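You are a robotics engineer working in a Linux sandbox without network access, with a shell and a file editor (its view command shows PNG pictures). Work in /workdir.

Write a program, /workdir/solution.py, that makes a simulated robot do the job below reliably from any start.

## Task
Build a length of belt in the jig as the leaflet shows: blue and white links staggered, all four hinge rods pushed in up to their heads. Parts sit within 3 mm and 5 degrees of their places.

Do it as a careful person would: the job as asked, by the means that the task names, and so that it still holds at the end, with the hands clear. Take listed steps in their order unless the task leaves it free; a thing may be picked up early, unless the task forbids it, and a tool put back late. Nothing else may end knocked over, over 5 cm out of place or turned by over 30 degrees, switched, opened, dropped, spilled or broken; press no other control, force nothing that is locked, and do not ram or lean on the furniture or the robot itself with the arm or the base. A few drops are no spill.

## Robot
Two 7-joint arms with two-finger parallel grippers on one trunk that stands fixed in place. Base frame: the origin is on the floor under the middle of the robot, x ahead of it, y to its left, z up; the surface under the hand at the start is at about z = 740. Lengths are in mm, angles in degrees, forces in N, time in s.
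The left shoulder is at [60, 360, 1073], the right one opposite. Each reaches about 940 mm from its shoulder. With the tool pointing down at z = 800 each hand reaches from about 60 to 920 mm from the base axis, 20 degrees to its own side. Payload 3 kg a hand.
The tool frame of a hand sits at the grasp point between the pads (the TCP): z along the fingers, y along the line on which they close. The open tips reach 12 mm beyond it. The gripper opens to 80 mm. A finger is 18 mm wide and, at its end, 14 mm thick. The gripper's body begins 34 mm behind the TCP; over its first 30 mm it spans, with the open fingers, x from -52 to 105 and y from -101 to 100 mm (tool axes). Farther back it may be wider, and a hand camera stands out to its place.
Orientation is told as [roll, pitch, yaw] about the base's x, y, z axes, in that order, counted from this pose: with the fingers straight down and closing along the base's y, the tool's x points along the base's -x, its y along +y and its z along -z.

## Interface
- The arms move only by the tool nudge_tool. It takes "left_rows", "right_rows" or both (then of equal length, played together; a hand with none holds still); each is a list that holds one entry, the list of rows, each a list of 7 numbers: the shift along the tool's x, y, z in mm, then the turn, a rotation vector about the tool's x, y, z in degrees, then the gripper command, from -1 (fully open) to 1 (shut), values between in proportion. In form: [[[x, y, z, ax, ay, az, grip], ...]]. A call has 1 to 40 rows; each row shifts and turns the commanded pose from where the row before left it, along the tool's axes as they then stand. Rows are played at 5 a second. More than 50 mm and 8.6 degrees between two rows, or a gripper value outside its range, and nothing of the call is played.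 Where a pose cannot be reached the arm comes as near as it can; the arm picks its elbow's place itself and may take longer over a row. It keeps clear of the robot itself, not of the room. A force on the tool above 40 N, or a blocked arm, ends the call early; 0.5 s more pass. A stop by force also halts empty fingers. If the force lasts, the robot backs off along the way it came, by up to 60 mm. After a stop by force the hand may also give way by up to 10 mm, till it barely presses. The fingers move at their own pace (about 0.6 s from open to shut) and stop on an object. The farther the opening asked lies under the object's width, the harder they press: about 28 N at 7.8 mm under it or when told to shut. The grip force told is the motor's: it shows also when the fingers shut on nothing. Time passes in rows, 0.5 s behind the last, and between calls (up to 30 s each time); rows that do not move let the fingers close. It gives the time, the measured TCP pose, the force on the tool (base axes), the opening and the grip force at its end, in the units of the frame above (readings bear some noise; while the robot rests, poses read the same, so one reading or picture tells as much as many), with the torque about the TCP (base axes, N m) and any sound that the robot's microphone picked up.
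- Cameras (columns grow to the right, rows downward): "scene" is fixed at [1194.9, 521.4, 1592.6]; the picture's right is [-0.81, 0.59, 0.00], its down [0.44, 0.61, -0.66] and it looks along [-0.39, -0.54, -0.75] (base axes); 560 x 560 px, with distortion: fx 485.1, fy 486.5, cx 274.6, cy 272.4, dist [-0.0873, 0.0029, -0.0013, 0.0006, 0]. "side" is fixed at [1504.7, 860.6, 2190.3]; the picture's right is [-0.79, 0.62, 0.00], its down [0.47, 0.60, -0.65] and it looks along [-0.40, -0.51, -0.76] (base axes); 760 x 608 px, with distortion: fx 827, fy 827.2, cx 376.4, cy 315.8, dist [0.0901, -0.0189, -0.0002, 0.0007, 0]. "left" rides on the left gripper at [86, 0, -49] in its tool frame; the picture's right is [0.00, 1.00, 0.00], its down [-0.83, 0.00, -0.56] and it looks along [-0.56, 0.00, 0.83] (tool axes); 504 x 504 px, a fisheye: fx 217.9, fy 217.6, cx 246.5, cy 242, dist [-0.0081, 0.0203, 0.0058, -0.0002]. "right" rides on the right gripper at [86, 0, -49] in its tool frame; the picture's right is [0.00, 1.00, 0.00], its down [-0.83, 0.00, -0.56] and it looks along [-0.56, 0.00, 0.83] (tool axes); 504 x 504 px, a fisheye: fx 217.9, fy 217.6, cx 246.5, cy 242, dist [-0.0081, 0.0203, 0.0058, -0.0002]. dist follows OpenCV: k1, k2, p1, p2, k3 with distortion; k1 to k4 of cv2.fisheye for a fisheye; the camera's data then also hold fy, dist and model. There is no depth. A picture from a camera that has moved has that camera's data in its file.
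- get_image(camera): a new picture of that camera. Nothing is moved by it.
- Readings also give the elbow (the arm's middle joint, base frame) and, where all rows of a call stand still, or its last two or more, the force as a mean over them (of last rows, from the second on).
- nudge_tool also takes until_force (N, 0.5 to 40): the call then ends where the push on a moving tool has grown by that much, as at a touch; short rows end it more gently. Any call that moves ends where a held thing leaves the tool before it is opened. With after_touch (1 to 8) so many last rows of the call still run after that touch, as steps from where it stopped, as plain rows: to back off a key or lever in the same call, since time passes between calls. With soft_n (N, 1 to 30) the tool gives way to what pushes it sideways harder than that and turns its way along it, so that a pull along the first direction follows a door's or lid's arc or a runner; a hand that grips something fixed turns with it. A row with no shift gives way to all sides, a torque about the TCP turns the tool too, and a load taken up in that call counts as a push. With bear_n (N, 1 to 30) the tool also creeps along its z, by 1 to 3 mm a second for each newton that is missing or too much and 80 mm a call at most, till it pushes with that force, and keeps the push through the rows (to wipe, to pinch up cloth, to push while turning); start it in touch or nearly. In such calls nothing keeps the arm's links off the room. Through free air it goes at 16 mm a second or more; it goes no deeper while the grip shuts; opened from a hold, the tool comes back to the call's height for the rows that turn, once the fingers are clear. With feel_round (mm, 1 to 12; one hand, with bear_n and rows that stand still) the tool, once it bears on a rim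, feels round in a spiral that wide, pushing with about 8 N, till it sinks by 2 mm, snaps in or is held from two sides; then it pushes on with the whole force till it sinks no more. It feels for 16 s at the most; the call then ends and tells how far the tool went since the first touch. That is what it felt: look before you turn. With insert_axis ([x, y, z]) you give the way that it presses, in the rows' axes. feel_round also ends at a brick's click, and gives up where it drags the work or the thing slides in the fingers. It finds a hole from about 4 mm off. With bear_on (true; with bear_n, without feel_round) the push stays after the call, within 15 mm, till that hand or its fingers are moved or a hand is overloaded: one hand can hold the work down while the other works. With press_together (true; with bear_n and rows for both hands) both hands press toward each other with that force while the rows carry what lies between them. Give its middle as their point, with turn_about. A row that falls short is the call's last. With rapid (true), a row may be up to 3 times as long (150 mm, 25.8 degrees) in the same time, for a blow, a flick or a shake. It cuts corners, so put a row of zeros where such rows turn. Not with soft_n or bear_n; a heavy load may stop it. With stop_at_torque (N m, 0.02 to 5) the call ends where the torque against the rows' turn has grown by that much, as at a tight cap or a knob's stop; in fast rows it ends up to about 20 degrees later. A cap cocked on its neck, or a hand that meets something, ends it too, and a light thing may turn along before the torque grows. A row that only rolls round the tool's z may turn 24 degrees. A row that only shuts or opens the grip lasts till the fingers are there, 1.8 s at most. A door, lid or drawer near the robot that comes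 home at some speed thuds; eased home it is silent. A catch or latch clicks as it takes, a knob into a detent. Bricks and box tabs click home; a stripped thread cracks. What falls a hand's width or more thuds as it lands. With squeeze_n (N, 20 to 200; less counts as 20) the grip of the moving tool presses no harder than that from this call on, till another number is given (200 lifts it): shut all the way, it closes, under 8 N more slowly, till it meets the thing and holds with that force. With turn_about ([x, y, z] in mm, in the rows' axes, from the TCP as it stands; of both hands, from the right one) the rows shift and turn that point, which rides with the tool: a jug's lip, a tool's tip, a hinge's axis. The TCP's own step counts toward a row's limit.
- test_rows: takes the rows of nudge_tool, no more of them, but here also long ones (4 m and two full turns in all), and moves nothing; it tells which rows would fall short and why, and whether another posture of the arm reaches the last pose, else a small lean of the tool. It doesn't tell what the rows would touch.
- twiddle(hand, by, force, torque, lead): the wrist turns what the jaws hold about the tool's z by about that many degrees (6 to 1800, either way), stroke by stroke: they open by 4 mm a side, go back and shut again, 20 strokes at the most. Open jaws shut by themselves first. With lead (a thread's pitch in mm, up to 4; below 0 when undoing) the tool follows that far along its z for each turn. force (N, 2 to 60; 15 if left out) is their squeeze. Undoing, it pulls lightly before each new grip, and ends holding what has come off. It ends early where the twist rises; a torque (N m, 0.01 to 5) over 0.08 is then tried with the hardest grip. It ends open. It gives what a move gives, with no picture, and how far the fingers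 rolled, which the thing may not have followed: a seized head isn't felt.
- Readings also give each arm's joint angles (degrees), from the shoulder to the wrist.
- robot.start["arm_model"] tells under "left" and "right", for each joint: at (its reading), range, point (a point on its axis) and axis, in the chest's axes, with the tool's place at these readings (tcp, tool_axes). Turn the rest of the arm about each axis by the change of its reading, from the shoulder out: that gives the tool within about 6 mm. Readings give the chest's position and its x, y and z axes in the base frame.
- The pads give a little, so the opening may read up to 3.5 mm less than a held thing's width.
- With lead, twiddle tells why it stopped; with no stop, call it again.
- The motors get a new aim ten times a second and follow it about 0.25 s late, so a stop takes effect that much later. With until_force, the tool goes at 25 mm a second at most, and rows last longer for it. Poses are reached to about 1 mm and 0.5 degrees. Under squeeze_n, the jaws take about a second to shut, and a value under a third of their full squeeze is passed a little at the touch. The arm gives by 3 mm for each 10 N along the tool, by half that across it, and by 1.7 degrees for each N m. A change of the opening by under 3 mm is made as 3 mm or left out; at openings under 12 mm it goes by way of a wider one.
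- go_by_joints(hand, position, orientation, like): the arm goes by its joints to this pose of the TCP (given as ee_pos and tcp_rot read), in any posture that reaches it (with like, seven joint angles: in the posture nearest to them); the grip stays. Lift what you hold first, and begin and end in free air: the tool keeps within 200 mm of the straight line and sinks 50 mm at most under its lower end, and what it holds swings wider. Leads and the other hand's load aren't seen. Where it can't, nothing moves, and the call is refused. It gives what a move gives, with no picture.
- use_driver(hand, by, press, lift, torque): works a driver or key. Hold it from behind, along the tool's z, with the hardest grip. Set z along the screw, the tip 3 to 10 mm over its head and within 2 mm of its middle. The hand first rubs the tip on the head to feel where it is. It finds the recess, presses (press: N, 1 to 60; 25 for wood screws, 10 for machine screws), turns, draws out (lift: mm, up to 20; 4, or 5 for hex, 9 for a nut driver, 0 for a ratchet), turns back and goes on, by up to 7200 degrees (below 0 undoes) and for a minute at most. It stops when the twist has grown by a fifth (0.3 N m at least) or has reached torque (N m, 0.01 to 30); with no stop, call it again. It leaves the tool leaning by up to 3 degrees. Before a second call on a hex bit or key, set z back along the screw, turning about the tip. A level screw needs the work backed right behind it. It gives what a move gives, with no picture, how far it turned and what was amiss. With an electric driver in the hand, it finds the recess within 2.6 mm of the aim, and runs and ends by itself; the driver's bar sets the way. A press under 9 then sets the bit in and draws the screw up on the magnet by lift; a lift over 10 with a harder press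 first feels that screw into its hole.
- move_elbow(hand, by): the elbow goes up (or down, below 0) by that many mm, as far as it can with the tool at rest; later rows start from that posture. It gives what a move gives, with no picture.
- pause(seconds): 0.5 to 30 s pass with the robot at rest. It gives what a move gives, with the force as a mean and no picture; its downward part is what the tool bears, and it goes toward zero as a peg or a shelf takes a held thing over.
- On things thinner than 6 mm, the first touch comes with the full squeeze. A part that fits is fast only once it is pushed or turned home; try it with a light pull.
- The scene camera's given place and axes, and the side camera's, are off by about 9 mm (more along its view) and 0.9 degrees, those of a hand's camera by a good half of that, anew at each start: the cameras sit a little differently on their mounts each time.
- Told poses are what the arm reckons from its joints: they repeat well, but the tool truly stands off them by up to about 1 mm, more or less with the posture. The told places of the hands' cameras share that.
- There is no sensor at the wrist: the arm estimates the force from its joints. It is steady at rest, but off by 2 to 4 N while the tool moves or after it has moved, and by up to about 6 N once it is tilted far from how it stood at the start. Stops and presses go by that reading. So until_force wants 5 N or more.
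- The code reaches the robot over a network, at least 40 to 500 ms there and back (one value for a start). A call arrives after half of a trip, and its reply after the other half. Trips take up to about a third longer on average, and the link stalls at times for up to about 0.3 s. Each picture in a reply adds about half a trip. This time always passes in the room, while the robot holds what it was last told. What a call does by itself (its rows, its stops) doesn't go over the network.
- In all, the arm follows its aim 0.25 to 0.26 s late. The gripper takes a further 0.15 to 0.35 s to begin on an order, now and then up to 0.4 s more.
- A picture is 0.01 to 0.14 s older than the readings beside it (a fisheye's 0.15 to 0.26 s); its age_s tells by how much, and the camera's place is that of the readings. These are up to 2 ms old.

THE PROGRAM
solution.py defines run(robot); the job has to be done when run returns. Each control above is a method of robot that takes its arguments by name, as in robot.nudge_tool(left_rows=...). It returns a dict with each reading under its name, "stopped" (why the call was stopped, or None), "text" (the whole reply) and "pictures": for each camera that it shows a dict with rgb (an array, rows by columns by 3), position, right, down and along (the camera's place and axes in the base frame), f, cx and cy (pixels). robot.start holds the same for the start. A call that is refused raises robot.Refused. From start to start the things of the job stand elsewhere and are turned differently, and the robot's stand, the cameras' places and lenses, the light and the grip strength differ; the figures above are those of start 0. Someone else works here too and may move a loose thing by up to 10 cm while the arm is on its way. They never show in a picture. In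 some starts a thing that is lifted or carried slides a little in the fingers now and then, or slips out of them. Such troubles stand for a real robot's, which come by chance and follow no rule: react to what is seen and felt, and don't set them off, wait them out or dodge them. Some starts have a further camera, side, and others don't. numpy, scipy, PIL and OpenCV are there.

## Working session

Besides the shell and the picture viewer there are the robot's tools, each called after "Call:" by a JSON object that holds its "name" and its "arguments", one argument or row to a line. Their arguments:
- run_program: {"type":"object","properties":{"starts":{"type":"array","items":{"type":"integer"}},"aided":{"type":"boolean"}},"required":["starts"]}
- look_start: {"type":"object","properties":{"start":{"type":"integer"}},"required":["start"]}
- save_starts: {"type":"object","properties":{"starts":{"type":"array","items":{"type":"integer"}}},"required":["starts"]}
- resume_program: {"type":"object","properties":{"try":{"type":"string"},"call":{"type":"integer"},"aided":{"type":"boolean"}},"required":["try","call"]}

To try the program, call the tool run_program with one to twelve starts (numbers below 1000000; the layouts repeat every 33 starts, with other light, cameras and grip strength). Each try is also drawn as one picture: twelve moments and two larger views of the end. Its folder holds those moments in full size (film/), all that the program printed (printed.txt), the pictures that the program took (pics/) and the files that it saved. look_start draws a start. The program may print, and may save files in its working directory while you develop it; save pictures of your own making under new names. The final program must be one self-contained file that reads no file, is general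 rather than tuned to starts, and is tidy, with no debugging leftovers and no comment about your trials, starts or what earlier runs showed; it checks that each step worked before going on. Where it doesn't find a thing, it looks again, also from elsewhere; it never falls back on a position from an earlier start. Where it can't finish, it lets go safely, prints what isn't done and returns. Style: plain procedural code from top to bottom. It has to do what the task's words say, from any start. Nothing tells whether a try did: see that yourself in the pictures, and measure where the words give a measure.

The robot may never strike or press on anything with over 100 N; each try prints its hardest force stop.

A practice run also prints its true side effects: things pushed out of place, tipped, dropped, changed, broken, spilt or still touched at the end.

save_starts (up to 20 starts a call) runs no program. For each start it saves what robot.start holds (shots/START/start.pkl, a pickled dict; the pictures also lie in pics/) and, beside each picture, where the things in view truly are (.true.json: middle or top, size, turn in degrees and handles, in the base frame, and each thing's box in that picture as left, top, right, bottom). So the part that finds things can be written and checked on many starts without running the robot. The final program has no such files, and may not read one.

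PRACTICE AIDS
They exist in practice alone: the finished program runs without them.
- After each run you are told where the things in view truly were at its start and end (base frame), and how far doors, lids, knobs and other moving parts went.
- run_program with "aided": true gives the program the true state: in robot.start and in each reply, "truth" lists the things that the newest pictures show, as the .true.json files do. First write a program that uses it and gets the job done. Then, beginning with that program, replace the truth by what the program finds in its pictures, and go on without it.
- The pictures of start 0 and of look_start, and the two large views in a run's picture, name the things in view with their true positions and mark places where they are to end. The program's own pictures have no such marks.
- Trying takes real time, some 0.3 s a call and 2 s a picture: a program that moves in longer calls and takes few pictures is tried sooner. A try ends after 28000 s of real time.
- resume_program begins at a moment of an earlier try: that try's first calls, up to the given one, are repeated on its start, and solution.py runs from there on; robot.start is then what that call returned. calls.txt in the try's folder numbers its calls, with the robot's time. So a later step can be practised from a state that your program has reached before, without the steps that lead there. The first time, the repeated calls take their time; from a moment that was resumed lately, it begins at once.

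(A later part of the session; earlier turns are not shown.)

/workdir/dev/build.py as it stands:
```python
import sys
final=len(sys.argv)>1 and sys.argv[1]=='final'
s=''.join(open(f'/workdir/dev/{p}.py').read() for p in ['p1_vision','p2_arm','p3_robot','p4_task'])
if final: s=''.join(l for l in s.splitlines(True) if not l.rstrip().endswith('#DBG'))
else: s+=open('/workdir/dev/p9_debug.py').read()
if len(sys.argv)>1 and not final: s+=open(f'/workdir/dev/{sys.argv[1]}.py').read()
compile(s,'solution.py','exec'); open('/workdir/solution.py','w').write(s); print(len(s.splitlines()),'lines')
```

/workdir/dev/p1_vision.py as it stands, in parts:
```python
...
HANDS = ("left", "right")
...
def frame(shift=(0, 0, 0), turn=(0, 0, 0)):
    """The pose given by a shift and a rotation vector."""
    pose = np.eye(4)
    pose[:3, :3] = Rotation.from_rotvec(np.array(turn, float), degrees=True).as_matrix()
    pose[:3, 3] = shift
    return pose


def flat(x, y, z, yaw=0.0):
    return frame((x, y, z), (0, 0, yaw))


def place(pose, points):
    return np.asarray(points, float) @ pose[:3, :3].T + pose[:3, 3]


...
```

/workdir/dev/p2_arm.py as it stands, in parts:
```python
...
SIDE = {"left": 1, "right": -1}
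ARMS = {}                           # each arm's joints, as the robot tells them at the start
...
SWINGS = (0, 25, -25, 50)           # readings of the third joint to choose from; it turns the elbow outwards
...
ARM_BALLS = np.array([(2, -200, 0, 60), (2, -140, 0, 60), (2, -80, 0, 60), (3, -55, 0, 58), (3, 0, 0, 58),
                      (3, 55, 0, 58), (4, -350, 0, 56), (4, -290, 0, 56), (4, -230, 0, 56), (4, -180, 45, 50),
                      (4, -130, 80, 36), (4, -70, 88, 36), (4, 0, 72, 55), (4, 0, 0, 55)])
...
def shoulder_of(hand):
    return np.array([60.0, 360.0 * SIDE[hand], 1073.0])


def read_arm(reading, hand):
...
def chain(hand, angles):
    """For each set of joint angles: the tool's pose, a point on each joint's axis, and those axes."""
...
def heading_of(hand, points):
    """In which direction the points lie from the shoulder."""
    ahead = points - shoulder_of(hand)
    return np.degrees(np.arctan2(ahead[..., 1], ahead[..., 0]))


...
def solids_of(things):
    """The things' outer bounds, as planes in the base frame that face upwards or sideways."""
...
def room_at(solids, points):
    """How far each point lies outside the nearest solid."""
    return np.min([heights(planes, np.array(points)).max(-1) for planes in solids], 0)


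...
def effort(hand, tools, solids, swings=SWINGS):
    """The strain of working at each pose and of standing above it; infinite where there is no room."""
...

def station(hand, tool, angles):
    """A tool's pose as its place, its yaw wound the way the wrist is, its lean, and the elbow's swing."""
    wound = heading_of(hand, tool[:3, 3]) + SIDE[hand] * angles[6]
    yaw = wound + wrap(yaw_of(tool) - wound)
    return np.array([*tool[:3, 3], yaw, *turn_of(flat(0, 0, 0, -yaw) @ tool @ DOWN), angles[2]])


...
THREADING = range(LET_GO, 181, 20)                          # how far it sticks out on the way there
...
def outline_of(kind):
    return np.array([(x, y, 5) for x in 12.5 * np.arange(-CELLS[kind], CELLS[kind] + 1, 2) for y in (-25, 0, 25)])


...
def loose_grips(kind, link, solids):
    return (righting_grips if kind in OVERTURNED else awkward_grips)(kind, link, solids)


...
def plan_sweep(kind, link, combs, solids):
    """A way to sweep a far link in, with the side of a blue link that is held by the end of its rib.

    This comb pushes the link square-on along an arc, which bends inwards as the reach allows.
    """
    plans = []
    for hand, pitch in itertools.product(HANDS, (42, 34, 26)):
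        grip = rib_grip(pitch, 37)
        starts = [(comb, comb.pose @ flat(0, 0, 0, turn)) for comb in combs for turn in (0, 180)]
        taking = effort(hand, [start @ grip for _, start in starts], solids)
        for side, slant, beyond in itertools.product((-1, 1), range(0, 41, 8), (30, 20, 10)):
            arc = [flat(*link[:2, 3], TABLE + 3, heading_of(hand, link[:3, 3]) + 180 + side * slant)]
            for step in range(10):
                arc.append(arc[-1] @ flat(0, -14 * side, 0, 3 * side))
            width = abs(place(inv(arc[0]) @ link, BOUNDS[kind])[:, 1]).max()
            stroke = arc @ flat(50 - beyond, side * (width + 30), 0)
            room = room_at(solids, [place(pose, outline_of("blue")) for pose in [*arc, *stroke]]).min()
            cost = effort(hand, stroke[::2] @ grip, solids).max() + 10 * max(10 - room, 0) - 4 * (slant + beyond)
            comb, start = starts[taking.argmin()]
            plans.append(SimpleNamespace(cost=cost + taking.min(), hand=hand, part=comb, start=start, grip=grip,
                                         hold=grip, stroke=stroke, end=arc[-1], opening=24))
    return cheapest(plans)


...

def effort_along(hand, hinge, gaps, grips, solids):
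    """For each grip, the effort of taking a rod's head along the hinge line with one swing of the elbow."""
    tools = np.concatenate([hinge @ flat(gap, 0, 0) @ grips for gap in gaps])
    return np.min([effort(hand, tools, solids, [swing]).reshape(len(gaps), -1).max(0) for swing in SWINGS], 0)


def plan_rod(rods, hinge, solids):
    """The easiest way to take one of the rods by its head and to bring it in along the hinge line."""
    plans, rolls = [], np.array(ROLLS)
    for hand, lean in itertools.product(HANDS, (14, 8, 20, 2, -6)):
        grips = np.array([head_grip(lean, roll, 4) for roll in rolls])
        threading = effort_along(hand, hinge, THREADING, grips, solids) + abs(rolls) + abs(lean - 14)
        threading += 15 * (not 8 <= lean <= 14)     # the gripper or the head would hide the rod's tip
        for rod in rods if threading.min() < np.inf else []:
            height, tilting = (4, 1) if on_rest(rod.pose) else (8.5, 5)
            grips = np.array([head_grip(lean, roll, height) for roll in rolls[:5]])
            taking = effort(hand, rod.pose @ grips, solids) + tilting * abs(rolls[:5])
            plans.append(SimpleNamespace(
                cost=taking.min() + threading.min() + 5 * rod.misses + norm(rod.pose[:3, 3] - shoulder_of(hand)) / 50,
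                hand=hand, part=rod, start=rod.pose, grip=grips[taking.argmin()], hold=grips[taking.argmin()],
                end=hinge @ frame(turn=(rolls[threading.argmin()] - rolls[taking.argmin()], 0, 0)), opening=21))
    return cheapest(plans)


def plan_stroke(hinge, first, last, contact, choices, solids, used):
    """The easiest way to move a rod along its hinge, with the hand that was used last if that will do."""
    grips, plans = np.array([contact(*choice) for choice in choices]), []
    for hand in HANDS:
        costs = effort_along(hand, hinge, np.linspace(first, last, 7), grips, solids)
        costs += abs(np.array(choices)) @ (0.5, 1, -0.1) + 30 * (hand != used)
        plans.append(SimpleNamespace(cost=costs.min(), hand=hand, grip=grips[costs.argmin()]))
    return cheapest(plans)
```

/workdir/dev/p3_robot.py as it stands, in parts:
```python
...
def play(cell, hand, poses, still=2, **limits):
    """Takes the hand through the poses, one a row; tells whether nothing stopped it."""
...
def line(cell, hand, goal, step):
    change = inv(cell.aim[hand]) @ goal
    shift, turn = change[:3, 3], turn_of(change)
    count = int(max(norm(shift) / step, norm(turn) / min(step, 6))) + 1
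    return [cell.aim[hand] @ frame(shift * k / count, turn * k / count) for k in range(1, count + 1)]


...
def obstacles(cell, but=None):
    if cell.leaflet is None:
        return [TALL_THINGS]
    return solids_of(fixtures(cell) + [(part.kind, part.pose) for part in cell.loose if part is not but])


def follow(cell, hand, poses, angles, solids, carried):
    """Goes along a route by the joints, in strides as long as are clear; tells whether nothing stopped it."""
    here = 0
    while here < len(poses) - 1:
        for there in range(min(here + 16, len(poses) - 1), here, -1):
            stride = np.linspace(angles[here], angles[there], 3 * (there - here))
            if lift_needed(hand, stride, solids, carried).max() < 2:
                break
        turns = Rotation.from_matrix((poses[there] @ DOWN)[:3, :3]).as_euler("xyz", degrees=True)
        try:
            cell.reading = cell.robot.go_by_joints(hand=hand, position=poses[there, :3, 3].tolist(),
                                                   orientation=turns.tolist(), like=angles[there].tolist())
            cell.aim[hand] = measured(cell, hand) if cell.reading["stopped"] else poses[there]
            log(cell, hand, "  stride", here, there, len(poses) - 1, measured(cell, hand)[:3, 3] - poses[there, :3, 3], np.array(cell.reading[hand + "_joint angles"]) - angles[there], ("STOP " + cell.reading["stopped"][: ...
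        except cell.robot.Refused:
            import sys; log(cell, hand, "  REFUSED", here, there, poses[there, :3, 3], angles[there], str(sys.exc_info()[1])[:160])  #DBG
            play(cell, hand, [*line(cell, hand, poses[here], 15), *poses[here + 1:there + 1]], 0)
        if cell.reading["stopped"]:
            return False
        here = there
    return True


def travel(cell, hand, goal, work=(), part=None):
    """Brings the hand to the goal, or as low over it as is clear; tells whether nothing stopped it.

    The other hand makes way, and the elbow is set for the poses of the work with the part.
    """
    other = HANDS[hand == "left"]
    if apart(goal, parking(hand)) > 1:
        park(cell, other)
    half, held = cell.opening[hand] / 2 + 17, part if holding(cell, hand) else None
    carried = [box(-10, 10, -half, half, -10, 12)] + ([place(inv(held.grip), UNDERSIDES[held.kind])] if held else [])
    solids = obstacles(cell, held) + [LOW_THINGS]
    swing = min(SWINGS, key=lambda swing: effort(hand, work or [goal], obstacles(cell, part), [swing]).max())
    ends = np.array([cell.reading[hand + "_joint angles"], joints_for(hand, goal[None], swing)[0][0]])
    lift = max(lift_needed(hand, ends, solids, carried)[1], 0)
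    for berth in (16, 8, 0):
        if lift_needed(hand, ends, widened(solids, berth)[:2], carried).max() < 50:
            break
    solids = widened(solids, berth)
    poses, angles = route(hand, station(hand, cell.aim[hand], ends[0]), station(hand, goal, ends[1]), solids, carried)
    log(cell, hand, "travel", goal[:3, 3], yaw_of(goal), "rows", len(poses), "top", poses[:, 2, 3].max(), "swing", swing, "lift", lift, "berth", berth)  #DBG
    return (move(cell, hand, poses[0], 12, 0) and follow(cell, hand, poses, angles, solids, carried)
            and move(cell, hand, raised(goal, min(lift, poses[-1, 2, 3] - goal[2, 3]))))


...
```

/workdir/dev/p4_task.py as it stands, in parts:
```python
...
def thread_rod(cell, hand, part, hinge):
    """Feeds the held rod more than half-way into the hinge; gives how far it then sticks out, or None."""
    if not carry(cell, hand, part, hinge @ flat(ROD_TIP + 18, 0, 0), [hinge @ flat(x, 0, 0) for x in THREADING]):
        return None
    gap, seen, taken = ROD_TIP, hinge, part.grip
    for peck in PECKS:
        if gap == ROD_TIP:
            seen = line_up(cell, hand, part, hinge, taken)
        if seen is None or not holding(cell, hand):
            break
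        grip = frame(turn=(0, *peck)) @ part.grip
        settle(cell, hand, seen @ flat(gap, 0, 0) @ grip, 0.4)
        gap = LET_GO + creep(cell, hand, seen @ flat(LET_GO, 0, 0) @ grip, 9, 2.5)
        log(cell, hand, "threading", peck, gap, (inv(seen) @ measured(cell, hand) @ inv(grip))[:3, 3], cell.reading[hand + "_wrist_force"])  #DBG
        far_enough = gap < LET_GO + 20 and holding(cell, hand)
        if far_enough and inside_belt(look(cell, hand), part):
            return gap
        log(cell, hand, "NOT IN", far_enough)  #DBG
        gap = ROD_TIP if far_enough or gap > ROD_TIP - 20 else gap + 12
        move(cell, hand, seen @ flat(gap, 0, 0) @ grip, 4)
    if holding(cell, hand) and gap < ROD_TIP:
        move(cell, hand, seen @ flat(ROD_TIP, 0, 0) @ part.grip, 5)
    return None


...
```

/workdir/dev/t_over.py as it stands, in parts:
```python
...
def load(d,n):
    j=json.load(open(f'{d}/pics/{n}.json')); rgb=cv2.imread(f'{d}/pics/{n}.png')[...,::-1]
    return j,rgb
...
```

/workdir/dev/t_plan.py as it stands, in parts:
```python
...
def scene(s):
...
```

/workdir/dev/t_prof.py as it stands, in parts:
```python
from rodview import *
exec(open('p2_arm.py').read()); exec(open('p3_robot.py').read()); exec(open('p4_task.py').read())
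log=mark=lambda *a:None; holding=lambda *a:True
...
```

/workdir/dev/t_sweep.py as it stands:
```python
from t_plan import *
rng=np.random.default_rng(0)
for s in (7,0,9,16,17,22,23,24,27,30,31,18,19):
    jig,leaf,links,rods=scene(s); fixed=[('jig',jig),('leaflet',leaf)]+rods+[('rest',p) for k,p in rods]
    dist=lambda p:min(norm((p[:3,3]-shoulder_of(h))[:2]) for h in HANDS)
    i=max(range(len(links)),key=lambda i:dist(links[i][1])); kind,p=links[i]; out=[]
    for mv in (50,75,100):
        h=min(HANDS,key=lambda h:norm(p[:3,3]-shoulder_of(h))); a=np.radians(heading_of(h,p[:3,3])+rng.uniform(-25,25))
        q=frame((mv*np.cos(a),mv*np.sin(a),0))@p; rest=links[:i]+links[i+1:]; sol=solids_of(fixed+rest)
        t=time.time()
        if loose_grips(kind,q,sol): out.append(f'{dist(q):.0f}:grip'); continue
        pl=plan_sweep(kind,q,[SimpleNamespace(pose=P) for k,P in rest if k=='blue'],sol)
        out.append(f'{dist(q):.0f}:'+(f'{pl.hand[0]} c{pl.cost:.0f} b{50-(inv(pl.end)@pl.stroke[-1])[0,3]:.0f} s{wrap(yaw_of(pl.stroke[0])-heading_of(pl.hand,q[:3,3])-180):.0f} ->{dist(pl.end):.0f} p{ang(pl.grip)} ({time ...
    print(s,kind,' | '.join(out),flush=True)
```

```bash
cd /workdir/dev; cat t_plan.py | head -40; cd ../runs/034_start313; grep -n -E "leaflet|travel" log.txt | head -24 | cut -c1-160; python3 - <<'E'
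import pickle
s,c=pickle.load(open('calls.pkl','rb'))
for i in range(48,57):
    n,a,r=c[i]
    if 'left_joint angles' in r: print(i+1,n,r['clock'],r['left_joint angles'],r['left_elbow'],r['left_ee_pos'],r['left_tcp_rot'],r['right_ee_pos'])
    print('     ',[t for t in r['text'].split('\n') if 'leant' in t])
E
```

```text
from off import *
exec(open('p2_arm.py').read())
L=pickle.load(open('layouts.pkl','rb'))
def scene(s):
    T=truth(s); jig,leaf=L[s]; jig=flat(*jig[:2,3],770,yaw_of(jig))
    d=pickle.load(open(f'/workdir/shots/{s}/start.pkl','rb'))
    for h in HANDS: ARMS[h]=read_arm(d,h)
    t=[t for t in T if 'leaflet' in t['name']]
    if t:
        t=t[0]; yaw=t['yaw']+(180 if abs(wrap(t['yaw']-yaw_of(jig)))>90 else 0); leaf=flat(*t['centre'][:2],740,yaw)@flat(0,-96.5,0)
    links=[('blue' if 'long' in t['name'] else 'white',flat(*t['centre'][:2],740,t['yaw'])) for t in T if 'link' in t['name']]
    rods=[('rod',flat(*t['centre'],t['yaw'])@flat(74,0,0)) for t in T if t['name']=='hinge rod']
    return jig,leaf,links,rods
def ang(g): return round(-np.degrees(np.arctan2(g[:2,2]@g[:2,0]/norm(g[:2,0])*-1,-g[2,2])))
if __name__=='__main__':
  for s in map(int,sys.argv[1:]) if sys.argv[1:] else range(33):
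    t0=time.time(); jig,leaf,links,rods=scene(s); fixed=[('jig',jig),('leaflet',leaf)]+rods+[('rest',p) for k,p in rods]; out=[]
    def fetch(i,goal):
        kind=links[i][0]; f=plan_fetch(kind,links[i][1],goal,jig,solids_of(fixed+links[:i]+links[i+1:]))
        if f.cost==np.inf: return 'FAIL'+str(np.round(links[i][1][:2,3]))
        links[i]=(kind,f.end)
        return f'F[{f.cost:.0f} {kind[0]}{f.hand[0]} p{ang(f.grip)} o{f.grip[0,3]:.0f} s{yaw_of(f.grip):.0f} r{np.degrees(f.grip[2,1]):.0f} d{norm(f.end[:3,3]-f.start[:3,3]):.0f}]'
    for i,(k,p) in enumerate(links):
        if plan_transfers([p],p,solids_of(fixed+links))[0].cost>140: out.append(fetch(i,jig))
    for kind,x,y in LINK_PLACES:
        goal=jig@flat(x,y,0); sol=solids_of(fixed+links); I=[i for i,(k,p) in enumerate(links) if k==kind]
        if not I: out.append('?'); continue
        p,i=min(zip(plan_transfers([links[i][1] for i in I],goal,sol),I),key=lambda e:e[0].cost); txt=''
        if p.cost>plan_transfers([goal],goal,sol)[0].cost+50:
            txt=fetch(i,goal); p=plan_transfers([links[i][1]],goal,solids_of(fixed+links))[0]
        out.append(txt+((f'{p.hand[0]}{ang(p.grip)}:{p.cost:.0f}' if p.cost>35 or txt else '.') if p.cost<np.inf else 'X'))
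        links.pop(i); fixed.append((kind,goal))
    out.append('|')
    for y in HINGES:
        hinge=jig@flat(ROD_HOME,y,7); sol=solids_of(fixed)
        ps=[plan_rod(p,hinge,sol) for k,p in rods]; i=int(np.argmin([p.cost for p in ps])); p=ps[i]; rods.pop(i)
        q=plan_push(hinge,20,sol,p.hand); out.append(f'{p.hand[0]}{ang(p.grip)}r{p.roll}:{p.cost:.0f}/{q.hand[0]}{q.cost:.0f}' if p.cost>25 or q.cost>0 else '.')
    print(s,' '.join(out),f'{time.time()-t0:.0f}s',flush=True)
1:0s c0 #0 r travel [430.0 -500.0 1070.0] 15.00 rows 16 top 1070.00 swing 0 lift 0 berth 16
3:5s c3 #0 l travel [500.0 290.0 1065.0] -0.00 rows 7 top 1065.00 swing 0 lift 0 berth 16
5:8s c7 #1 l travel [770.0 230.0 1065.0] -0.00 rows 13 top 1065.00 swing 0 lift 0 berth 16
7:13s c11 #2 l travel [430.0 500.0 1070.0] -15.00 rows 20 top 1070.00 swing 0 lift 0 berth 16
10:20s c15 #2 r travel [500.0 -290.0 1065.0] -0.00 rows 11 top 1070.00 swing 0 lift 0 berth 16
12:24s c19 #3 r travel [770.0 -230.0 1065.0] -0.00 rows 13 top 1065.00 swing 0 lift 0 berth 16
14:28s c23 #4  jig [706.6 15.3 773.3] 89.23 0.74 leaflet [518.6 -1.3 740.0] 82.23
15:28s c23 #4 r travel [696.6 21.1 871.0] -29.87 rows 15 top 1065.00 swing 0 lift 0 berth 16
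17:38s c27 #5 r travel [702.7 4.5 871.0] 70.13 rows 14 top 871.00 swing 0 lift 0 berth 16
19:43s c31 #6 r travel [717.9 13.4 871.0] 170.13 rows 14 top 871.00 swing 0 lift 0 berth 16
21:48s c35 #7 r travel [430.0 -500.0 1070.0] 15.00 rows 27 top 1070.00 swing 0 lift 0 berth 16
24:56s c39 #7 l travel [696.8 9.2 871.0] 31.94 rows 26 top 1070.00 swing 0 lift 0 berth 16
27:64s c44 #8 l travel [702.3 26.0 871.0] -68.06 rows 14 top 871.00 swing 0 lift 0 berth 16
29:69s c48 #9 l travel [717.8 17.7 871.0] -168.06 rows 14 top 871.00 swing 0 lift 0 berth 16
57:74s c52 #10  leaflet [520.0 -0.0 740.0] 82.96
71:74s c52 #10 l travel [544.3 397.2 816.1] -97.63 rows 19 top 871.00 swing 0 lift 0 berth 16
79:114s c60 #11 l travel [598.2 293.8 864.3] -90.00 rows 17 top 877.34 swing 0 lift 0 berth 16
89:132s c72 #11 l travel [571.9 327.2 896.0] -46.36 rows 16 top 896.00 swing 0 lift 0 berth 16
91:138s c76 #12 l travel [625.0 325.9 896.0] -136.36 rows 13 top 896.00 swing 0 lift 0 berth 16
93:143s c80 #13 l travel [570.7 274.1 896.0] 43.64 rows 24 top 896.00 swing 0 lift 0 berth 16
98:152s c85 #14 l travel [430.0 500.0 1070.0] -15.00 rows 15 top 1070.00 swing 0 lift 0 berth 16
100:171s c88 #14 r travel [875.0 -55.4 816.3] -149.17 rows 34 top 1070.00 swing 50 lift 0 berth 16
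106:181s c94 #15 r travel [801.0 -86.2 896.0] 41.21 rows 37 top 896.00 swing 0 lift 0 berth 16
112:189s c100 #16 r travel [430.0 -500.0 1070.0] 15.00 rows 26 top 1070.00 swing 0 lift 0 berth 16
49 nudge_tool 70.0 [26.3, 44.3, 1.5, 82.5, -1.2, 53.5, -39.8] [310.0, 234.0, 1242.1] [702.0, 25.7, 870.6] [-0.2, 0.1, -67.9] [429.8, -500.1, 1070.0]
      []
50 go_by_joints 73.1 [28.0, 47.8, -0.6, 76.2, 0.3, 56.1, -140.5] [315.8, 225.0, 1223.9] [717.8, 17.0, 871.5] [-0.2, 0.1, -168.0] [429.8, -500.1, 1070.0]
      []
51 nudge_tool 74.2 [28.0, 47.7, -0.6, 76.2, 0.3, 56.1, -140.5] [315.8, 225.0, 1223.9] [717.8, 16.9, 871.4] [-0.2, 0.1, -167.9] [429.8, -500.1, 1070.0]
      []
      []
53 nudge_tool 103.6 [28.0, 47.8, -0.6, 76.2, 0.3, 56.1, -140.5] [315.8, 225.0, 1223.9] [717.8, 16.9, 871.4] [-0.2, 0.1, -167.9] [429.8, -500.1, 1070.0]
      []
54 go_by_joints 106.8 [9.4, 21.7, -0.5, 132.7, -67.2, 43.3, -38.6] [250.8, 329.1, 1336.1] [563.1, 354.9, 822.3] [0.1, 39.7, -105.5] [429.9, -500.1, 1070.0]
      ['the left forearm leant on something, up to 6 N']
55 go_by_joints 107.7 [6.8, 22.5, -0.2, 133.6, -68.5, 49.1, -32.4] [255.9, 337.0, 1333.0] [544.1, 397.3, 816.4] [0.0, 44.7, -97.5] [429.9, -499.9, 1070.1]
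      []
56 nudge_tool 108.8 [6.8, 22.5, -0.3, 133.6, -68.4, 49.1, -32.5] [255.9, 337.0, 1333.0] [544.0, 397.0, 816.4] [-0.1, 44.7, -97.6] [429.8, -500.1, 1070.0]
      []
      []
```

```bash
cd /workdir/dev; cat off.py; cat > t_lean.py <<'E'
from off import *
exec(open('p2_arm.py').read())
import sys
def clear(run,hand,a,b,leaf):
    s,c=pickle.load(open(f'/workdir/runs/{run}/calls.pkl','rb'))
    for h in HANDS: ARMS[h]=read_arm(s,h)
    ang=np.linspace(a,b,21); tools,joints,axes=chain(hand,ang)
    joint,along,across,radius=ARM_BALLS.T; axes[:, ::2]*=-SIDE[hand]
    pts=joints[:,joint]+along[:,None]*axes[:,joint]+across[:,None]*axes[:,joint+1]
    sol=solids_of([('leaflet',leaf)])
    r=room_at(sol,pts)-radius
    for k in range(21): print(k,np.round(r[k]).astype(int),np.round(tools[k,:3,3]))
clear('034_start313','left',[28,47.8,-0.6,76.2,0.3,56.1,-140.5],[9.4,21.7,-0.5,132.7,-67.2,43.3,-38.6],flat(520,0,740,82.96))
clear('040_start535','right',[15.5, 67.8, 0.2, 61.2, 49.6, 16.6, 116.9],[37.9, 78.5, -41.2, 54.5, 89.8, 29.3, 118.9],flat(484.2,-3.4,740,106.45))
E
python3 t_lean.py; grep -o "belt leaflet[^;]*" ../runs/034_start313/*.txt | head -3; ls ../runs/034_start313
```

```text
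import sys,pickle,json,glob,time
from p1_vision import *
from mont import mont
def toolpose(r,h):
    M=np.eye(4); M[:3,:3]=Rotation.from_euler('xyz',r[h+'_tcp_rot'],degrees=True).as_matrix()@np.diag([-1.,1,-1]); M[:3,3]=r[h+'_ee_pos']; return M
def mkview(p,r,h):
    E=np.eye(4); E[:3,:3]=Rotation.from_matrix(np.array([p['right'],p['down'],p['along']]).T).as_matrix(); E[:3,3]=p['position']
    return dict(p,image=p['rgb'].astype(np.float32),eye=E,tool=toolpose(r,h),gripper=gripper_planes(r[h+'_opening']),fields={},hand=h)
def startviews(s):
    d=pickle.load(open(f'/workdir/shots/{s}/start.pkl','rb')); return [mkview(d['pictures'][h],d,h) for h in HANDS]
def truth(s):
    th={}
    for f in glob.glob(f'/workdir/shots/{s}/pics/*.true.json'):
        for t in json.load(open(f))['things']: th[(t['name'],tuple(t['centre']))]=t
    return list(th.values())
def draw(view,things,sc=2,others=()):
    img=cv2.resize(np.clip(view['image'],0,255).astype(np.uint8),None,fx=sc,fy=sc,interpolation=cv2.INTER_CUBIC)
    for kind,pose in things:
        i=visible_edges(view,kind,pose,others); uv=(pixels(view,place(inv(view['eye'])@pose,SHAPES[kind]['points'][i]))+.5)*sc-.5
        for u in uv: cv2.circle(img,(int(round(u[0]*16)),int(round(u[1]*16))),12,(255,0,0),-1,cv2.LINE_AA,4)
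    return img[::-1,::-1,::-1].copy()
0 [249 232 240 182 171 160 209 175 149 158 181 210 217 194] [718.  18. 871.]
1 [251 236 244 188 177 167 213 178 150 160 182 210 215 190] [717.  39. 866.]
2 [252 239 249 194 184 174 218 181 151 162 182 209 213 185] [715.  61. 863.]
3 [254 243 254 200 190 180 222 184 151 163 182 209 210 179] [713.  82. 859.]
4 [256 246 258 206 197 187 226 187 152 165 182 207 206 173] [710. 103. 856.]
5 [258 250 263 212 203 195 230 190 152 165 183 205 202 167] [706. 124. 853.]
6 [260 253 268 218 210 202 234 193 152 166 184 203 198 160] [701. 143. 851.]
7 [262 257 272 224 217 209 238 196 154 166 184 200 193 152] [696. 163. 848.]
8 [264 260 277 231 223 216 242 198 155 166 184 197 187 144] [689. 182. 846.]
9 [266 264 282 237 230 223 245 201 157 165 183 193 181 135] [682. 200. 844.]
10 [268 267 287 243 237 231 249 203 158 164 182 188 175 126] [675. 217. 842.]
11 [270 271 292 250 244 238 252 206 159 163 181 183 167 117] [667. 234. 840.]
12 [272 275 296 256 251 246 255 208 160 161 179 178 160 106] [658. 251. 838.]
13 [275 278 301 262 258 253 258 210 162 159 177 172 151  96] [648. 266. 836.]
14 [277 282 306 269 265 261 261 212 163 157 174 165 143  85] [638. 281. 834.]
15 [279 285 311 275 272 268 264 214 164 154 170 161 133  74] [627. 295. 833.]
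16 [282 289 315 282 279 276 267 216 165 151 170 159 126  62] [615. 309. 831.]
17 [284 292 320 288 286 283 269 217 166 147 170 156 123  54] [603. 321. 829.]
18 [287 296 325 295 293 291 272 219 166 148 170 153 119  51] [590. 333. 827.]
19 [289 299 329 302 300 299 274 221 167 151 169 151 115  48] [577. 344. 825.]
20 [292 303 334 308 307 306 276 222 168 154 167 149 110  44] [563. 355. 822.]
0 [222 173 155  72  57  57  94  79  85 143 202 232 231 180] [ 891. -147.  810.]
1 [221 172 153  69  54  53  90  76  84 142 201 231 229 178] [ 890. -150.  804.]
2 [221 171 151  66  52  49  87  73  82 141 200 230 228 176] [ 890. -152.  799.]
3 [220 170 149  62  49  45  84  71  81 140 200 230 227 175] [ 889. -154.  795.]
4 [220 169 147  59  47  42  81  68  80 139 199 229 226 174] [ 888. -156.  791.]
5 [219 169 145  56  45  38  78  66  79 138 198 228 226 173] [ 888. -158.  788.]
6 [219 168 143  52  43  35  75  64  78 137 198 228 226 172] [ 888. -159.  785.]
7 [218 167 141  50  41  32  72  61  77 137 197 228 225 172] [ 888. -160.  783.]
8 [218 167 139  49  39  29  70  59  76 136 197 228 226 172] [ 888. -161.  782.]
9 [218 167 138  49  38  26  67  57  75 136 197 228 226 172] [ 888. -161.  782.]
10 [218 166 136  49  36  23  65  55  74 135 197 228 227 172] [ 889. -161.  782.]
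11 [218 166 135  48  35  21  62  53  73 135 196 228 227 173] [ 889. -160.  783.]
12 [217 166 133  48  33  18  60  51  72 134 196 229 228 174] [ 890. -158.  784.]
13 [217 166 132  48  32  16  57  50  72 134 197 229 230 175] [ 891. -156.  786.]
14 [217 166 130  48  31  14  55  48  71 134 197 230 231 177] [ 892. -154.  788.]
15 [218 166 129  48  30  12  53  46  70 133 197 231 233 178] [ 892. -151.  791.]
16 [218 166 128  48  29  10  51  45  69 133 197 232 234 180] [ 893. -147.  795.]
17 [218 167 127  49  28   8  48  43  69 133 197 233 236 182] [ 894. -143.  799.]
18 [218 167 125  49  28   7  46  41  68 133 198 234 238 185] [ 895. -138.  803.]
19 [218 168 124  50  27   7  44  40  67 132 198 235 240 187] [ 896. -133.  808.]
20 [219 168 123  50  27   8  42  38  67 132 198 236 242 190] [ 897. -127.  813.]
calls.pkl
calls.txt
fallen.pkl
film
film.png
log.txt
pics
printed.txt
solution.py
views.pkl
```

```bash
cd /workdir/dev; python3 - <<'E'
import re
def sub(f,a,b):
    s=open(f).read(); assert s.count(a)==1,(f,a,s.count(a)); open(f,'w').write(s.replace(a,b))
old='''def effort_along(hand, hinge, gaps, grips, solids):
    """For each grip, the effort of taking a rod's head along the hinge line with one swing of the elbow."""
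    tools = np.concatenate([hinge @ flat(gap, 0, 0) @ grips for gap in gaps])
    return np.min([effort(hand, tools, solids, [swing]).reshape(len(gaps), -1).max(0) for swing in SWINGS], 0)


'''
sub('p2_arm.py',old,'''def along(hinge, gaps):
    """The poses of a rod that sticks out of the hinge by these gaps."""
    return [hinge @ flat(gap, 0, 0) for gap in gaps]


''')
sub('p2_arm.py','''def station(hand, tool, angles):''','''def effort_along(hand, poses, grips, solids):
    """For each grip, the effort of taking a thing through the poses with one swing of the elbow."""
    tools = np.concatenate([pose @ grips for pose in poses])
    return np.min([effort(hand, tools, solids, [swing]).reshape(len(poses), -1).max(0) for swing in SWINGS], 0)


def station(hand, tool, angles):''')
sub('p2_arm.py','effort_along(hand, hinge, THREADING, grips, solids)','effort_along(hand, along(hinge, THREADING), grips, solids)')
sub('p2_arm.py','effort_along(hand, hinge, np.linspace(first, last, 7), grips, solids)','effort_along(hand, along(hinge, np.linspace(first, last, 7)), grips, solids)')
sub('p4_task.py','[hinge @ flat(x, 0, 0) for x in THREADING]','along(hinge, THREADING)')
sub('p2_arm.py','''            cost = effort(hand, stroke[::2] @ grip, solids).max() + 10 * max(10 - room, 0) - 4 * (slant + beyond)
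            comb, start = starts[taking.argmin()]
            plans.append(SimpleNamespace(cost=cost + taking.min(), hand=hand, part=comb, start=start, grip=grip,
                                         hold=grip, stroke=stroke, end=arc[-1], opening=24))
''','''            if room > 0 and taking.min() < np.inf:
                cost = taking.min() + effort_along(hand, stroke[::2], grip[None], solids)[0] + 10 * max(10 - room, 0)
                comb, start = starts[taking.argmin()]
                plans.append(SimpleNamespace(cost=cost - 4 * (slant + beyond), hand=hand, part=comb, start=start,
                                             grip=grip, hold=grip, stroke=stroke, end=arc[-1], opening=24))
''')
sub('p3_robot.py','effort(hand, work or [goal], obstacles(cell, part), [swing])','effort(hand, work or [goal], obstacles(cell)[:2], [swing])')
sub('p3_robot.py','''            play(cell, hand, [*line(cell, hand, poses[here], 15)''','''            if abs(angles[there] - ARMS[hand].limits).min() < 1:        # rows would swing the elbow about
                return False
            play(cell, hand, [*line(cell, hand, poses[here], 15)''')
E
grep -n "travel(" p3_robot.py p4_task.py | cut -c1-170; timeout 560 python3 t_sweep.py
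```

```text
p3_robot.py:121:def travel(cell, hand, goal, work=(), part=None):
p3_robot.py:152:            travel(cell, hand, parking(hand))
p3_robot.py:190:    travel(cell, hand, vantage(cell, hand, point, height, twist))
p3_robot.py:197:    travel(cell, hand, tool_at(x, SIDE[hand] * y, TABLE + 325, SIDE[hand] * yaw))
p4_task.py:73:    if not travel(cell, hand, raised(plan.start @ plan.grip, 45), [plan.start @ plan.grip], part):
p4_task.py:101:            if travel(cell, hand, goal @ part.grip, [pose @ part.grip for pose in work], part):
p4_task.py:419:    if travel(cell, hand, behind, [behind, home]):
p4_task.py:437:    if travel(cell, hand, raised(start, 25), [start, end]):
7 white 920:l c-88 b30 s8 ->879 p42 (3s) | 952:l c94 b10 s0 ->929 p42 (2s) | 979:FAIL
0 white 898:r c-149 b30 s-16 ->839 p42 (2s) | 925:r c-48 b20 s-8 ->884 p42 (2s) | 947:FAIL
9 blue 896:grip | 905:l c-2 b10 s0 ->883 p26 (3s) | 931:FAIL
16 white 922:FAIL | 946:FAIL | 967:FAIL
17 blue 893:FAIL | 914:FAIL | 943:FAIL
22 white 910:l c-42 b20 s0 ->888 p42 (2s) | 934:l c-70 b20 s8 ->892 p42 (2s) | 962:FAIL
23 white 866:grip | 886:r c-170 b30 s-16 ->827 p34 (4s) | 873:grip
24 white 889:grip | 916:r c-47 b10 s24 ->839 p42 (2s) | 941:r c39 b10 s0 ->918 p42 (2s)
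27 white 931:FAIL | 956:FAIL | 973:FAIL
30 blue 910:grip | 938:FAIL | 963:FAIL
31 white 884:r c-155 b30 s-16 ->825 p26 (2s) | 910:r c-89 b20 s-8 ->869 p34 (3s) | 931:r c18 b10 s0 ->908 p42 (2s)
18 blue 883:grip | 908:grip | 932:l c145 b10 s0 ->928 p42 (1s)
19 white 881:grip | 903:FAIL | 925:FAIL
```

```bash
cd /workdir/dev; cat > t_sweep2.py <<'E'
from t_plan import *
rng=np.random.default_rng(0)
for s in (7,0,9,16,17,22,23,24,27,30,31,18,19):
    jig,leaf,links,rods=scene(s); fixed=[('jig',jig),('leaflet',leaf)]+rods+[('rest',p) for k,p in rods]
    dist=lambda p:min(norm((p[:3,3]-shoulder_of(h))[:2]) for h in HANDS)
    i=max(range(len(links)),key=lambda i:dist(links[i][1])); kind,p=links[i]; out=[]
    for mv in (50,75,100):
        h=min(HANDS,key=lambda h:norm(p[:3,3]-shoulder_of(h))); a=np.radians(heading_of(h,p[:3,3])+rng.uniform(-25,25))
        if s not in (9,16,17,19,27,30): continue
        q=frame((mv*np.cos(a),mv*np.sin(a),0))@p; rest=links[:i]+links[i+1:]
        blues=[e for e in rest if e[0]=='blue']
        txt=[]
        for b in blues:
            sol=solids_of(fixed+[b])
            if loose_grips(kind,q,sol): txt.append('grip'); break
            pl=plan_sweep(kind,q,[SimpleNamespace(pose=b[1])],sol)
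            txt.append(f'{pl.hand[0]}c{pl.cost:.0f}->{dist(pl.end):.0f}' if pl.cost<np.inf else 'FAIL')
        out.append(f'{dist(q):.0f} {np.round(q[:2,3])}:'+','.join(txt))
    if out: print(s,kind,np.round(jig[:2,3]),' | '.join(out),flush=True)
E
timeout 560 python3 t_sweep2.py
```

```text
9 blue [668.  73.] 896 [889.  22.]:grip | 905 [907.  41.]:lc17->883,lc-1->883,lc-2->883 | 931 [935.  42.]:FAIL,FAIL,FAIL
16 white [710.  20.] 922 [913.  -9.]:FAIL,FAIL,FAIL,FAIL | 946 [936.   2.]:FAIL,FAIL,FAIL,FAIL | 967 [976. -49.]:FAIL,FAIL,FAIL,FAIL
17 blue [ 653. -133.] 893 [900. -58.]:FAIL,rc-120->852,FAIL | 914 [935. -94.]:FAIL,rc-30->873,FAIL | 943 [946. -38.]:FAIL,FAIL,FAIL
27 white [740. 130.] 931 [936.  47.]:FAIL,FAIL,FAIL,FAIL | 956 [956.  26.]:FAIL,FAIL,FAIL,FAIL | 973 [988.  68.]:FAIL,FAIL,FAIL,FAIL
30 blue [690. -20.] 910 [961. 237.]:grip | 938 [988. 224.]:FAIL,FAIL,FAIL | 963 [1013.  221.]:FAIL,FAIL,FAIL
19 white [740. -70.] 881 [ 931. -493.]:grip | 903 [ 956. -471.]:FAIL,FAIL,FAIL,FAIL | 925 [ 979. -462.]:FAIL,FAIL,FAIL,FAIL
```

```bash
cd /workdir/dev; python3 - <<'E'
def sub(f,a,b):
    s=open(f).read(); assert s.count(a)==1,(f,a,s.count(a)); open(f,'w').write(s.replace(a,b))
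sub('p2_arm.py','''        for side, slant, beyond in itertools.product((-1, 1), range(0, 41, 8), (30, 20, 10)):''','''        for side, slant, beyond, steps in itertools.product((-1, 1), range(0, 41, 8), (30, 20, 10), (10, 6)):''')
sub('p2_arm.py','''            for step in range(10):
                arc.append''','''            for step in range(steps):
                arc.append''')
sub('p2_arm.py','''            room = room_at(solids, [place(pose, outline_of("blue")) for pose in [*arc, *stroke]]).min()
''','''            room = min(room_at(solids, [place(pose, outline_of(name)) for pose in poses]).min()
                       for name, poses in ((kind, arc), ("blue", stroke)))
''')
sub('p2_arm.py','''                plans.append(SimpleNamespace(cost=cost - 4 * (slant + beyond), hand=hand, part=comb, start=start,
                                             grip=grip, hold=grip, stroke=stroke, end=arc[-1], opening=24))
''','''                plans.append(SimpleNamespace(cost=cost - 4 * (slant + beyond + 3 * steps), hand=hand, part=comb,
                                             start=start, grip=grip, hold=grip, stroke=stroke, end=arc[-1], opening=24))
''')
E
(timeout 560 python3 t_sweep2.py > /tmp/a.txt &  timeout 560 python3 t_sweep.py > /tmp/b.txt; wait); cat /tmp/a.txt /tmp/b.txt
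```

```text
9 blue [668.  73.] 896 [889.  22.]:grip | 905 [907.  41.]:lc-129->859,lc-121->883,lc-122->883 | 931 [935.  42.]:FAIL,FAIL,FAIL
16 white [710.  20.] 922 [913.  -9.]:rc-112->857,rc-112->857,rc-91->857,FAIL | 946 [936.   2.]:FAIL,FAIL,FAIL,FAIL | 967 [976. -49.]:FAIL,FAIL,FAIL,FAIL
17 blue [ 653. -133.] 893 [900. -58.]:FAIL,rc-240->852,lc4->827 | 914 [935. -94.]:FAIL,rc-150->873,FAIL | 943 [946. -38.]:FAIL,FAIL,FAIL
27 white [740. 130.] 931 [936.  47.]:FAIL,FAIL,FAIL,FAIL | 956 [956.  26.]:FAIL,FAIL,FAIL,FAIL | 973 [988.  68.]:FAIL,FAIL,FAIL,FAIL
30 blue [690. -20.] 910 [961. 237.]:grip | 938 [988. 224.]:lc-63->931,lc-63->931,FAIL | 963 [1013.  221.]:FAIL,FAIL,FAIL
19 white [740. -70.] 881 [ 931. -493.]:grip | 903 [ 956. -471.]:FAIL,rc-181->862,rc-162->884,rc-211->862 | 925 [ 979. -462.]:FAIL,rc-95->906,rc-94->906,rc-121->895
7 white 920:l c-208 b30 s8 ->879 p42 (7s) | 952:l c-26 b10 s0 ->929 p42 (4s) | 979:FAIL
0 white 898:r c-269 b30 s-16 ->839 p42 (5s) | 925:r c-168 b20 s-8 ->884 p42 (4s) | 947:r c-16 b10 s0 ->904 p42 (3s)
9 blue 896:grip | 905:l c-129 b10 s-16 ->859 p42 (6s) | 931:FAIL
16 white 922:r c-112 b20 s8 ->857 p34 (5s) | 946:FAIL | 967:FAIL
17 blue 893:r c-147 b20 s16 ->860 p42 (5s) | 914:r c-100 b10 s-8 ->896 p42 (2s) | 943:FAIL
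22 white 910:l c-247 b20 s-24 ->833 p42 (4s) | 934:l c-190 b20 s8 ->892 p42 (4s) | 962:FAIL
23 white 866:grip | 886:r c-290 b30 s-16 ->827 p34 (9s) | 873:grip
24 white 889:grip | 916:r c-173 b30 s-8 ->897 p42 (4s) | 941:r c-111 b10 s-8 ->899 p42 (3s)
27 white 931:FAIL | 956:FAIL | 973:FAIL
30 blue 910:grip | 938:l c-63 b20 s0 ->931 p42 (3s) | 963:FAIL
31 white 884:r c-275 b30 s-16 ->825 p26 (5s) | 910:r c-209 b20 s-8 ->869 p34 (5s) | 931:r c-102 b10 s0 ->908 p42 (4s)
18 blue 883:grip | 908:grip | 932:l c25 b10 s0 ->928 p42 (3s)
19 white 881:grip | 903:r c-209 b20 s24 ->862 p42 (4s) | 925:r c-119 b10 s16 ->895 p42 (3s)
```

```bash
cd /workdir/dev; python3 build.py h_again
```

```text
1858 lines
```

Call:
{"name": "resume_program", "arguments": {
  "try": "036_start535",
  "call": 61
}}

```text
start 535: the program ran to its end; ended at 1049 s after 502 calls; force stops 0; side effects: none; picture: runs/041_start535/film.png
truly, at the start (base frame, mm): long belt link middle [865.0, -240.0, 754.0], turned -107.0 degrees; short belt link middle [741.0, -291.0, 754.0], turned -109.0 degrees; long belt link middle [646.0, -221.0, 754.0], turned -101.0 degrees; short belt link middle [872.0, -5.0, 754.0], turned -101.0 degrees; long belt link middle [461.0, -341.0, 754.0], turned -120.0 degrees; short belt link middle [701.0, -459.0, 754.0], turned -59.0 degrees; long belt link middle [640.0, 144.0, 754.0], turned 101.0 degrees; short belt link middle [380.0, 259.0, 754.0], turned -41.0 degrees; hinge rod middle [731.0, 342.0, 759.0], turned 117.0 degrees; hinge rod middle [701.0, 327.0, 759.0], turned 117.0 degrees; hinge rod middle [670.0, 312.0, 759.0], turned 117.0 degrees; hinge rod middle [640.0, 296.0, 759.0], turned 117.0 degrees; rod rest middle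 [688.0, 314.0, 750.0], turned 117.0 degrees; belt leaflet middle [393.0, -30.0, 873.0], turned 107.0 degrees
truly, at the end (base frame, mm): long belt link middle [864.0, -240.0, 754.0], turned -107.0 degrees; short belt link middle [679.0, -80.0, 784.0], turned -90.0 degrees; long belt link middle [679.0, -5.0, 784.0], turned -90.0 degrees; short belt link middle [937.0, -185.0, 754.0], turned -100.0 degrees; long belt link middle [641.0, -55.0, 784.0], turned -90.0 degrees; short belt link middle [717.0, 21.0, 784.0], turned -90.0 degrees; long belt link middle [717.0, -55.0, 784.0], turned 90.0 degrees; short belt link middle [641.0, 20.0, 784.0], turned -90.0 degrees; hinge rod middle [731.0, 342.0, 759.0], turned 117.0 degrees; hinge rod middle [701.0, 327.0, 759.0], turned 117.0 degrees; hinge rod middle [670.0, 312.0, 759.0], turned 117.0 degrees; hinge rod middle [640.0, 296.0, 759.0], turned 117.0 degrees
Not done: the white link of row 4 is not in its place.
Not done: the blue link of row 4 is not in its place.
Not done: the rod behind row 1 is not pushed home.
Not done: the rod behind row 2 is not pushed home.
Not done: the rod behind row 3 is not pushed home.
Not done: the rod behind row 4 is not pushed home.
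real time 1202 cpu 333
```

```bash
cd /workdir/runs/041_start535; grep -v -E "stride|settled|  jig|travel|sighting" log.txt | cut -c1-200 | sed -n '16,200p' | grep -v -E "in hand|gripped|down|close|lowered"
```

```text
205s c53 #10 r PLAN SWEEP [925.0 -36.3 740.0] cost -134.91 [864.1 -240.1 740.0] to [932.3 -119.6 743.0] slant -8.00 [30.0 -62.7 0.0] [0.0 42.0 0.0]
280s c77 #12 r   swept [-0.3 -0.1 -0.6]
307s c93 #14 r FIND AGAIN white [932.3 -119.6 740.0]
317s c99 #15  found white [939.0 -109.6 740.0] 84.40 0.72
317s c99 #15 r PLAN SWEEP [939.0 -109.6 740.0] cost -171.30 [864.1 -240.1 740.0] to [939.6 -193.2 743.0] slant -8.00 [20.0 -60.4 0.0] [0.0 42.0 0.0]
364s call 121 NOTE the right upper arm leant on something, up to 5 N
364s c121 #17 r   swept [0.4 -0.4 0.6]
391s c137 #19 r FIND AGAIN white [939.6 -193.2 740.0]
401s c143 #20  found white [936.8 -185.0 740.0] 79.41 0.74
401s c143 #20 r PLAN 0 blue [646.6 -220.7 740.0] cost 13.77 [0.0 0.0 0.0] 0.00 to [717.2 -54.5 770.0]
412s c147 #21 r FIND AGAIN blue [646.6 -220.7 740.0]
417s c151 #22  found blue [805.6 -197.4 740.0] 95.04 0.65
417s c151 #22 l PLAN 0 blue [641.0 144.4 740.0] cost 15.01 [0.0 0.0 0.0] 0.00 to [717.2 -54.5 770.0]
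472s c187 #26 l SEAT 0 [-0.1 0.0 -0.1] [-0.4 -0.0 0.6] 0.86
472s c187 #26 r PLAN 1 white [700.7 -458.9 740.0] cost 14.58 [0.0 0.0 0.0] 0.00 to [717.3 20.5 770.0]
529s c222 #30 r SEAT 1 [0.2 0.2 0.1] [-0.4 0.0 0.5] 0.84
529s c222 #30 r PLAN 2 white [741.5 -291.5 740.0] cost 15.23 [0.0 0.0 0.0] 0.00 to [679.2 -79.5 770.0]
575s c253 #34 r SEAT 2 [-0.6 0.4 0.4] [-0.1 0.6 0.2] 0.82
575s c253 #34 r PLAN 3 blue [805.6 -197.4 740.0] cost 16.65 [0.0 0.0 0.0] 0.00 to [679.3 -4.5 770.0]
612s c277 #38 r SEAT 3 [0.4 -0.2 -0.5] [-0.5 -0.2 -0.5] 0.90
612s c277 #38 r PLAN 4 blue [461.2 -341.9 740.0] cost 59.56 [0.0 0.0 0.0] 0.00 to [641.2 -54.4 770.0]
665s c309 #42 r SEAT 4 [0.6 0.1 -0.3] [-0.2 -0.1 0.2] 0.91
665s c309 #42 r PLAN 5 white [380.5 259.6 740.0] cost 78.42 [0.0 37.0 0.0] 0.00 to [520.4 194.7 740.0]
685s c313 #42 r   REFUSED 19 20 [380.5 259.6 953.3] [71.5 42.9 0.0 74.0 -34.1 81.3 -56.2] it found no way there; nothing moved
703s call 320 NOTE heard: thud
703s call 320 NOTE stopped in row 9 (right hand): the held thing left the tool; the commanded pose is now the measured one
703s c320 #43 r STOP stopped in row 9 (right hand): the held thing left the tool; the comma [380.2 259.3 872.0] [380.1 259.6 963.4] [-0.8, -0.4, 0.7]
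704s c321 #43 r LOST white [380.4 259.1 840.3] [288.2 280.1 70.3]
708s c323 #43 r FIND AGAIN white [380.4 259.1 840.3]
714s c327 #44  found white [380.0 261.7 740.0] 134.45 0.68
714s c327 #44 r PLAN 5 white [380.0 261.7 740.0] cost 69.49 [0.0 24.0 0.0] 0.00 to [641.3 20.6 770.0]
772s c360 #48 r SEAT 5 [-0.3 -0.7 -0.1] [-1.6 -0.7 -0.2] 0.84
786s c368 #49  found rod [607.0 362.3 759.1] 116.51 0.74
786s c368 #49  found rod [697.3 408.6 759.0] 116.86 0.67
786s c368 #49  found rod [637.6 378.0 759.0] 116.36 0.63
786s c368 #49  found rod [667.2 393.6 759.1] 116.69 0.62
814s c384 #52  found blue [863.5 -240.5 740.0] 72.61 0.57
814s c384 #52  found white [936.5 -184.9 740.0] 79.78 0.45
829s c392 #53  found rod [637.1 378.6 759.0] 116.56 0.69
829s c392 #53  found rod [667.8 393.8 759.0] 116.59 0.65
829s c392 #53  found rod [606.7 363.2 759.1] 116.57 0.65
829s c392 #53  found rod [697.9 409.5 759.0] 116.38 0.63
849s c404 #55  found white [409.8 -678.5 740.0] 92.19 0.25
856s c408 #56  found blue [863.4 -240.3 740.0] 72.65 0.57
856s c408 #56 r PLAN 6 white [409.8 -678.5 740.0] cost 17.26 [0.0 0.0 0.0] 0.00 to [603.2 -79.4 770.0]
866s c413 #57 r FIND AGAIN white [409.8 -678.5 740.0]
890s c426 #60 r FALLEN white on end 0.21 [419.3 -730.8 740.0] 0.35 0.00
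956s c449 #64  found white [936.1 -185.5 740.0] 79.90 0.47
972s c457 #65  found rod [637.3 377.9 759.0] 116.55 0.73
972s c457 #65  found rod [698.0 408.8 759.0] 116.43 0.70
972s c457 #65  found rod [667.8 393.4 759.1] 116.37 0.66
972s c457 #65  found rod [606.8 363.2 759.0] 116.46 0.65
998s c473 #68  found blue [863.6 -239.9 740.0] 72.63 0.56
998s c473 #68  found white [936.7 -184.4 740.0] 79.13 0.51
1014s c481 #69  found rod [637.1 378.1 759.0] 116.44 0.71
1014s c481 #69  found rod [697.8 408.6 759.0] 116.58 0.70
1014s c481 #69  found rod [607.0 362.3 759.1] 116.57 0.66
1014s c481 #69  found rod [667.6 393.0 759.0] 116.68 0.65
1040s c497 #72  found blue [863.7 -240.3 740.0] 72.69 0.56
1040s c497 #72  found white [936.6 -184.8 740.0] 81.28 0.45
```

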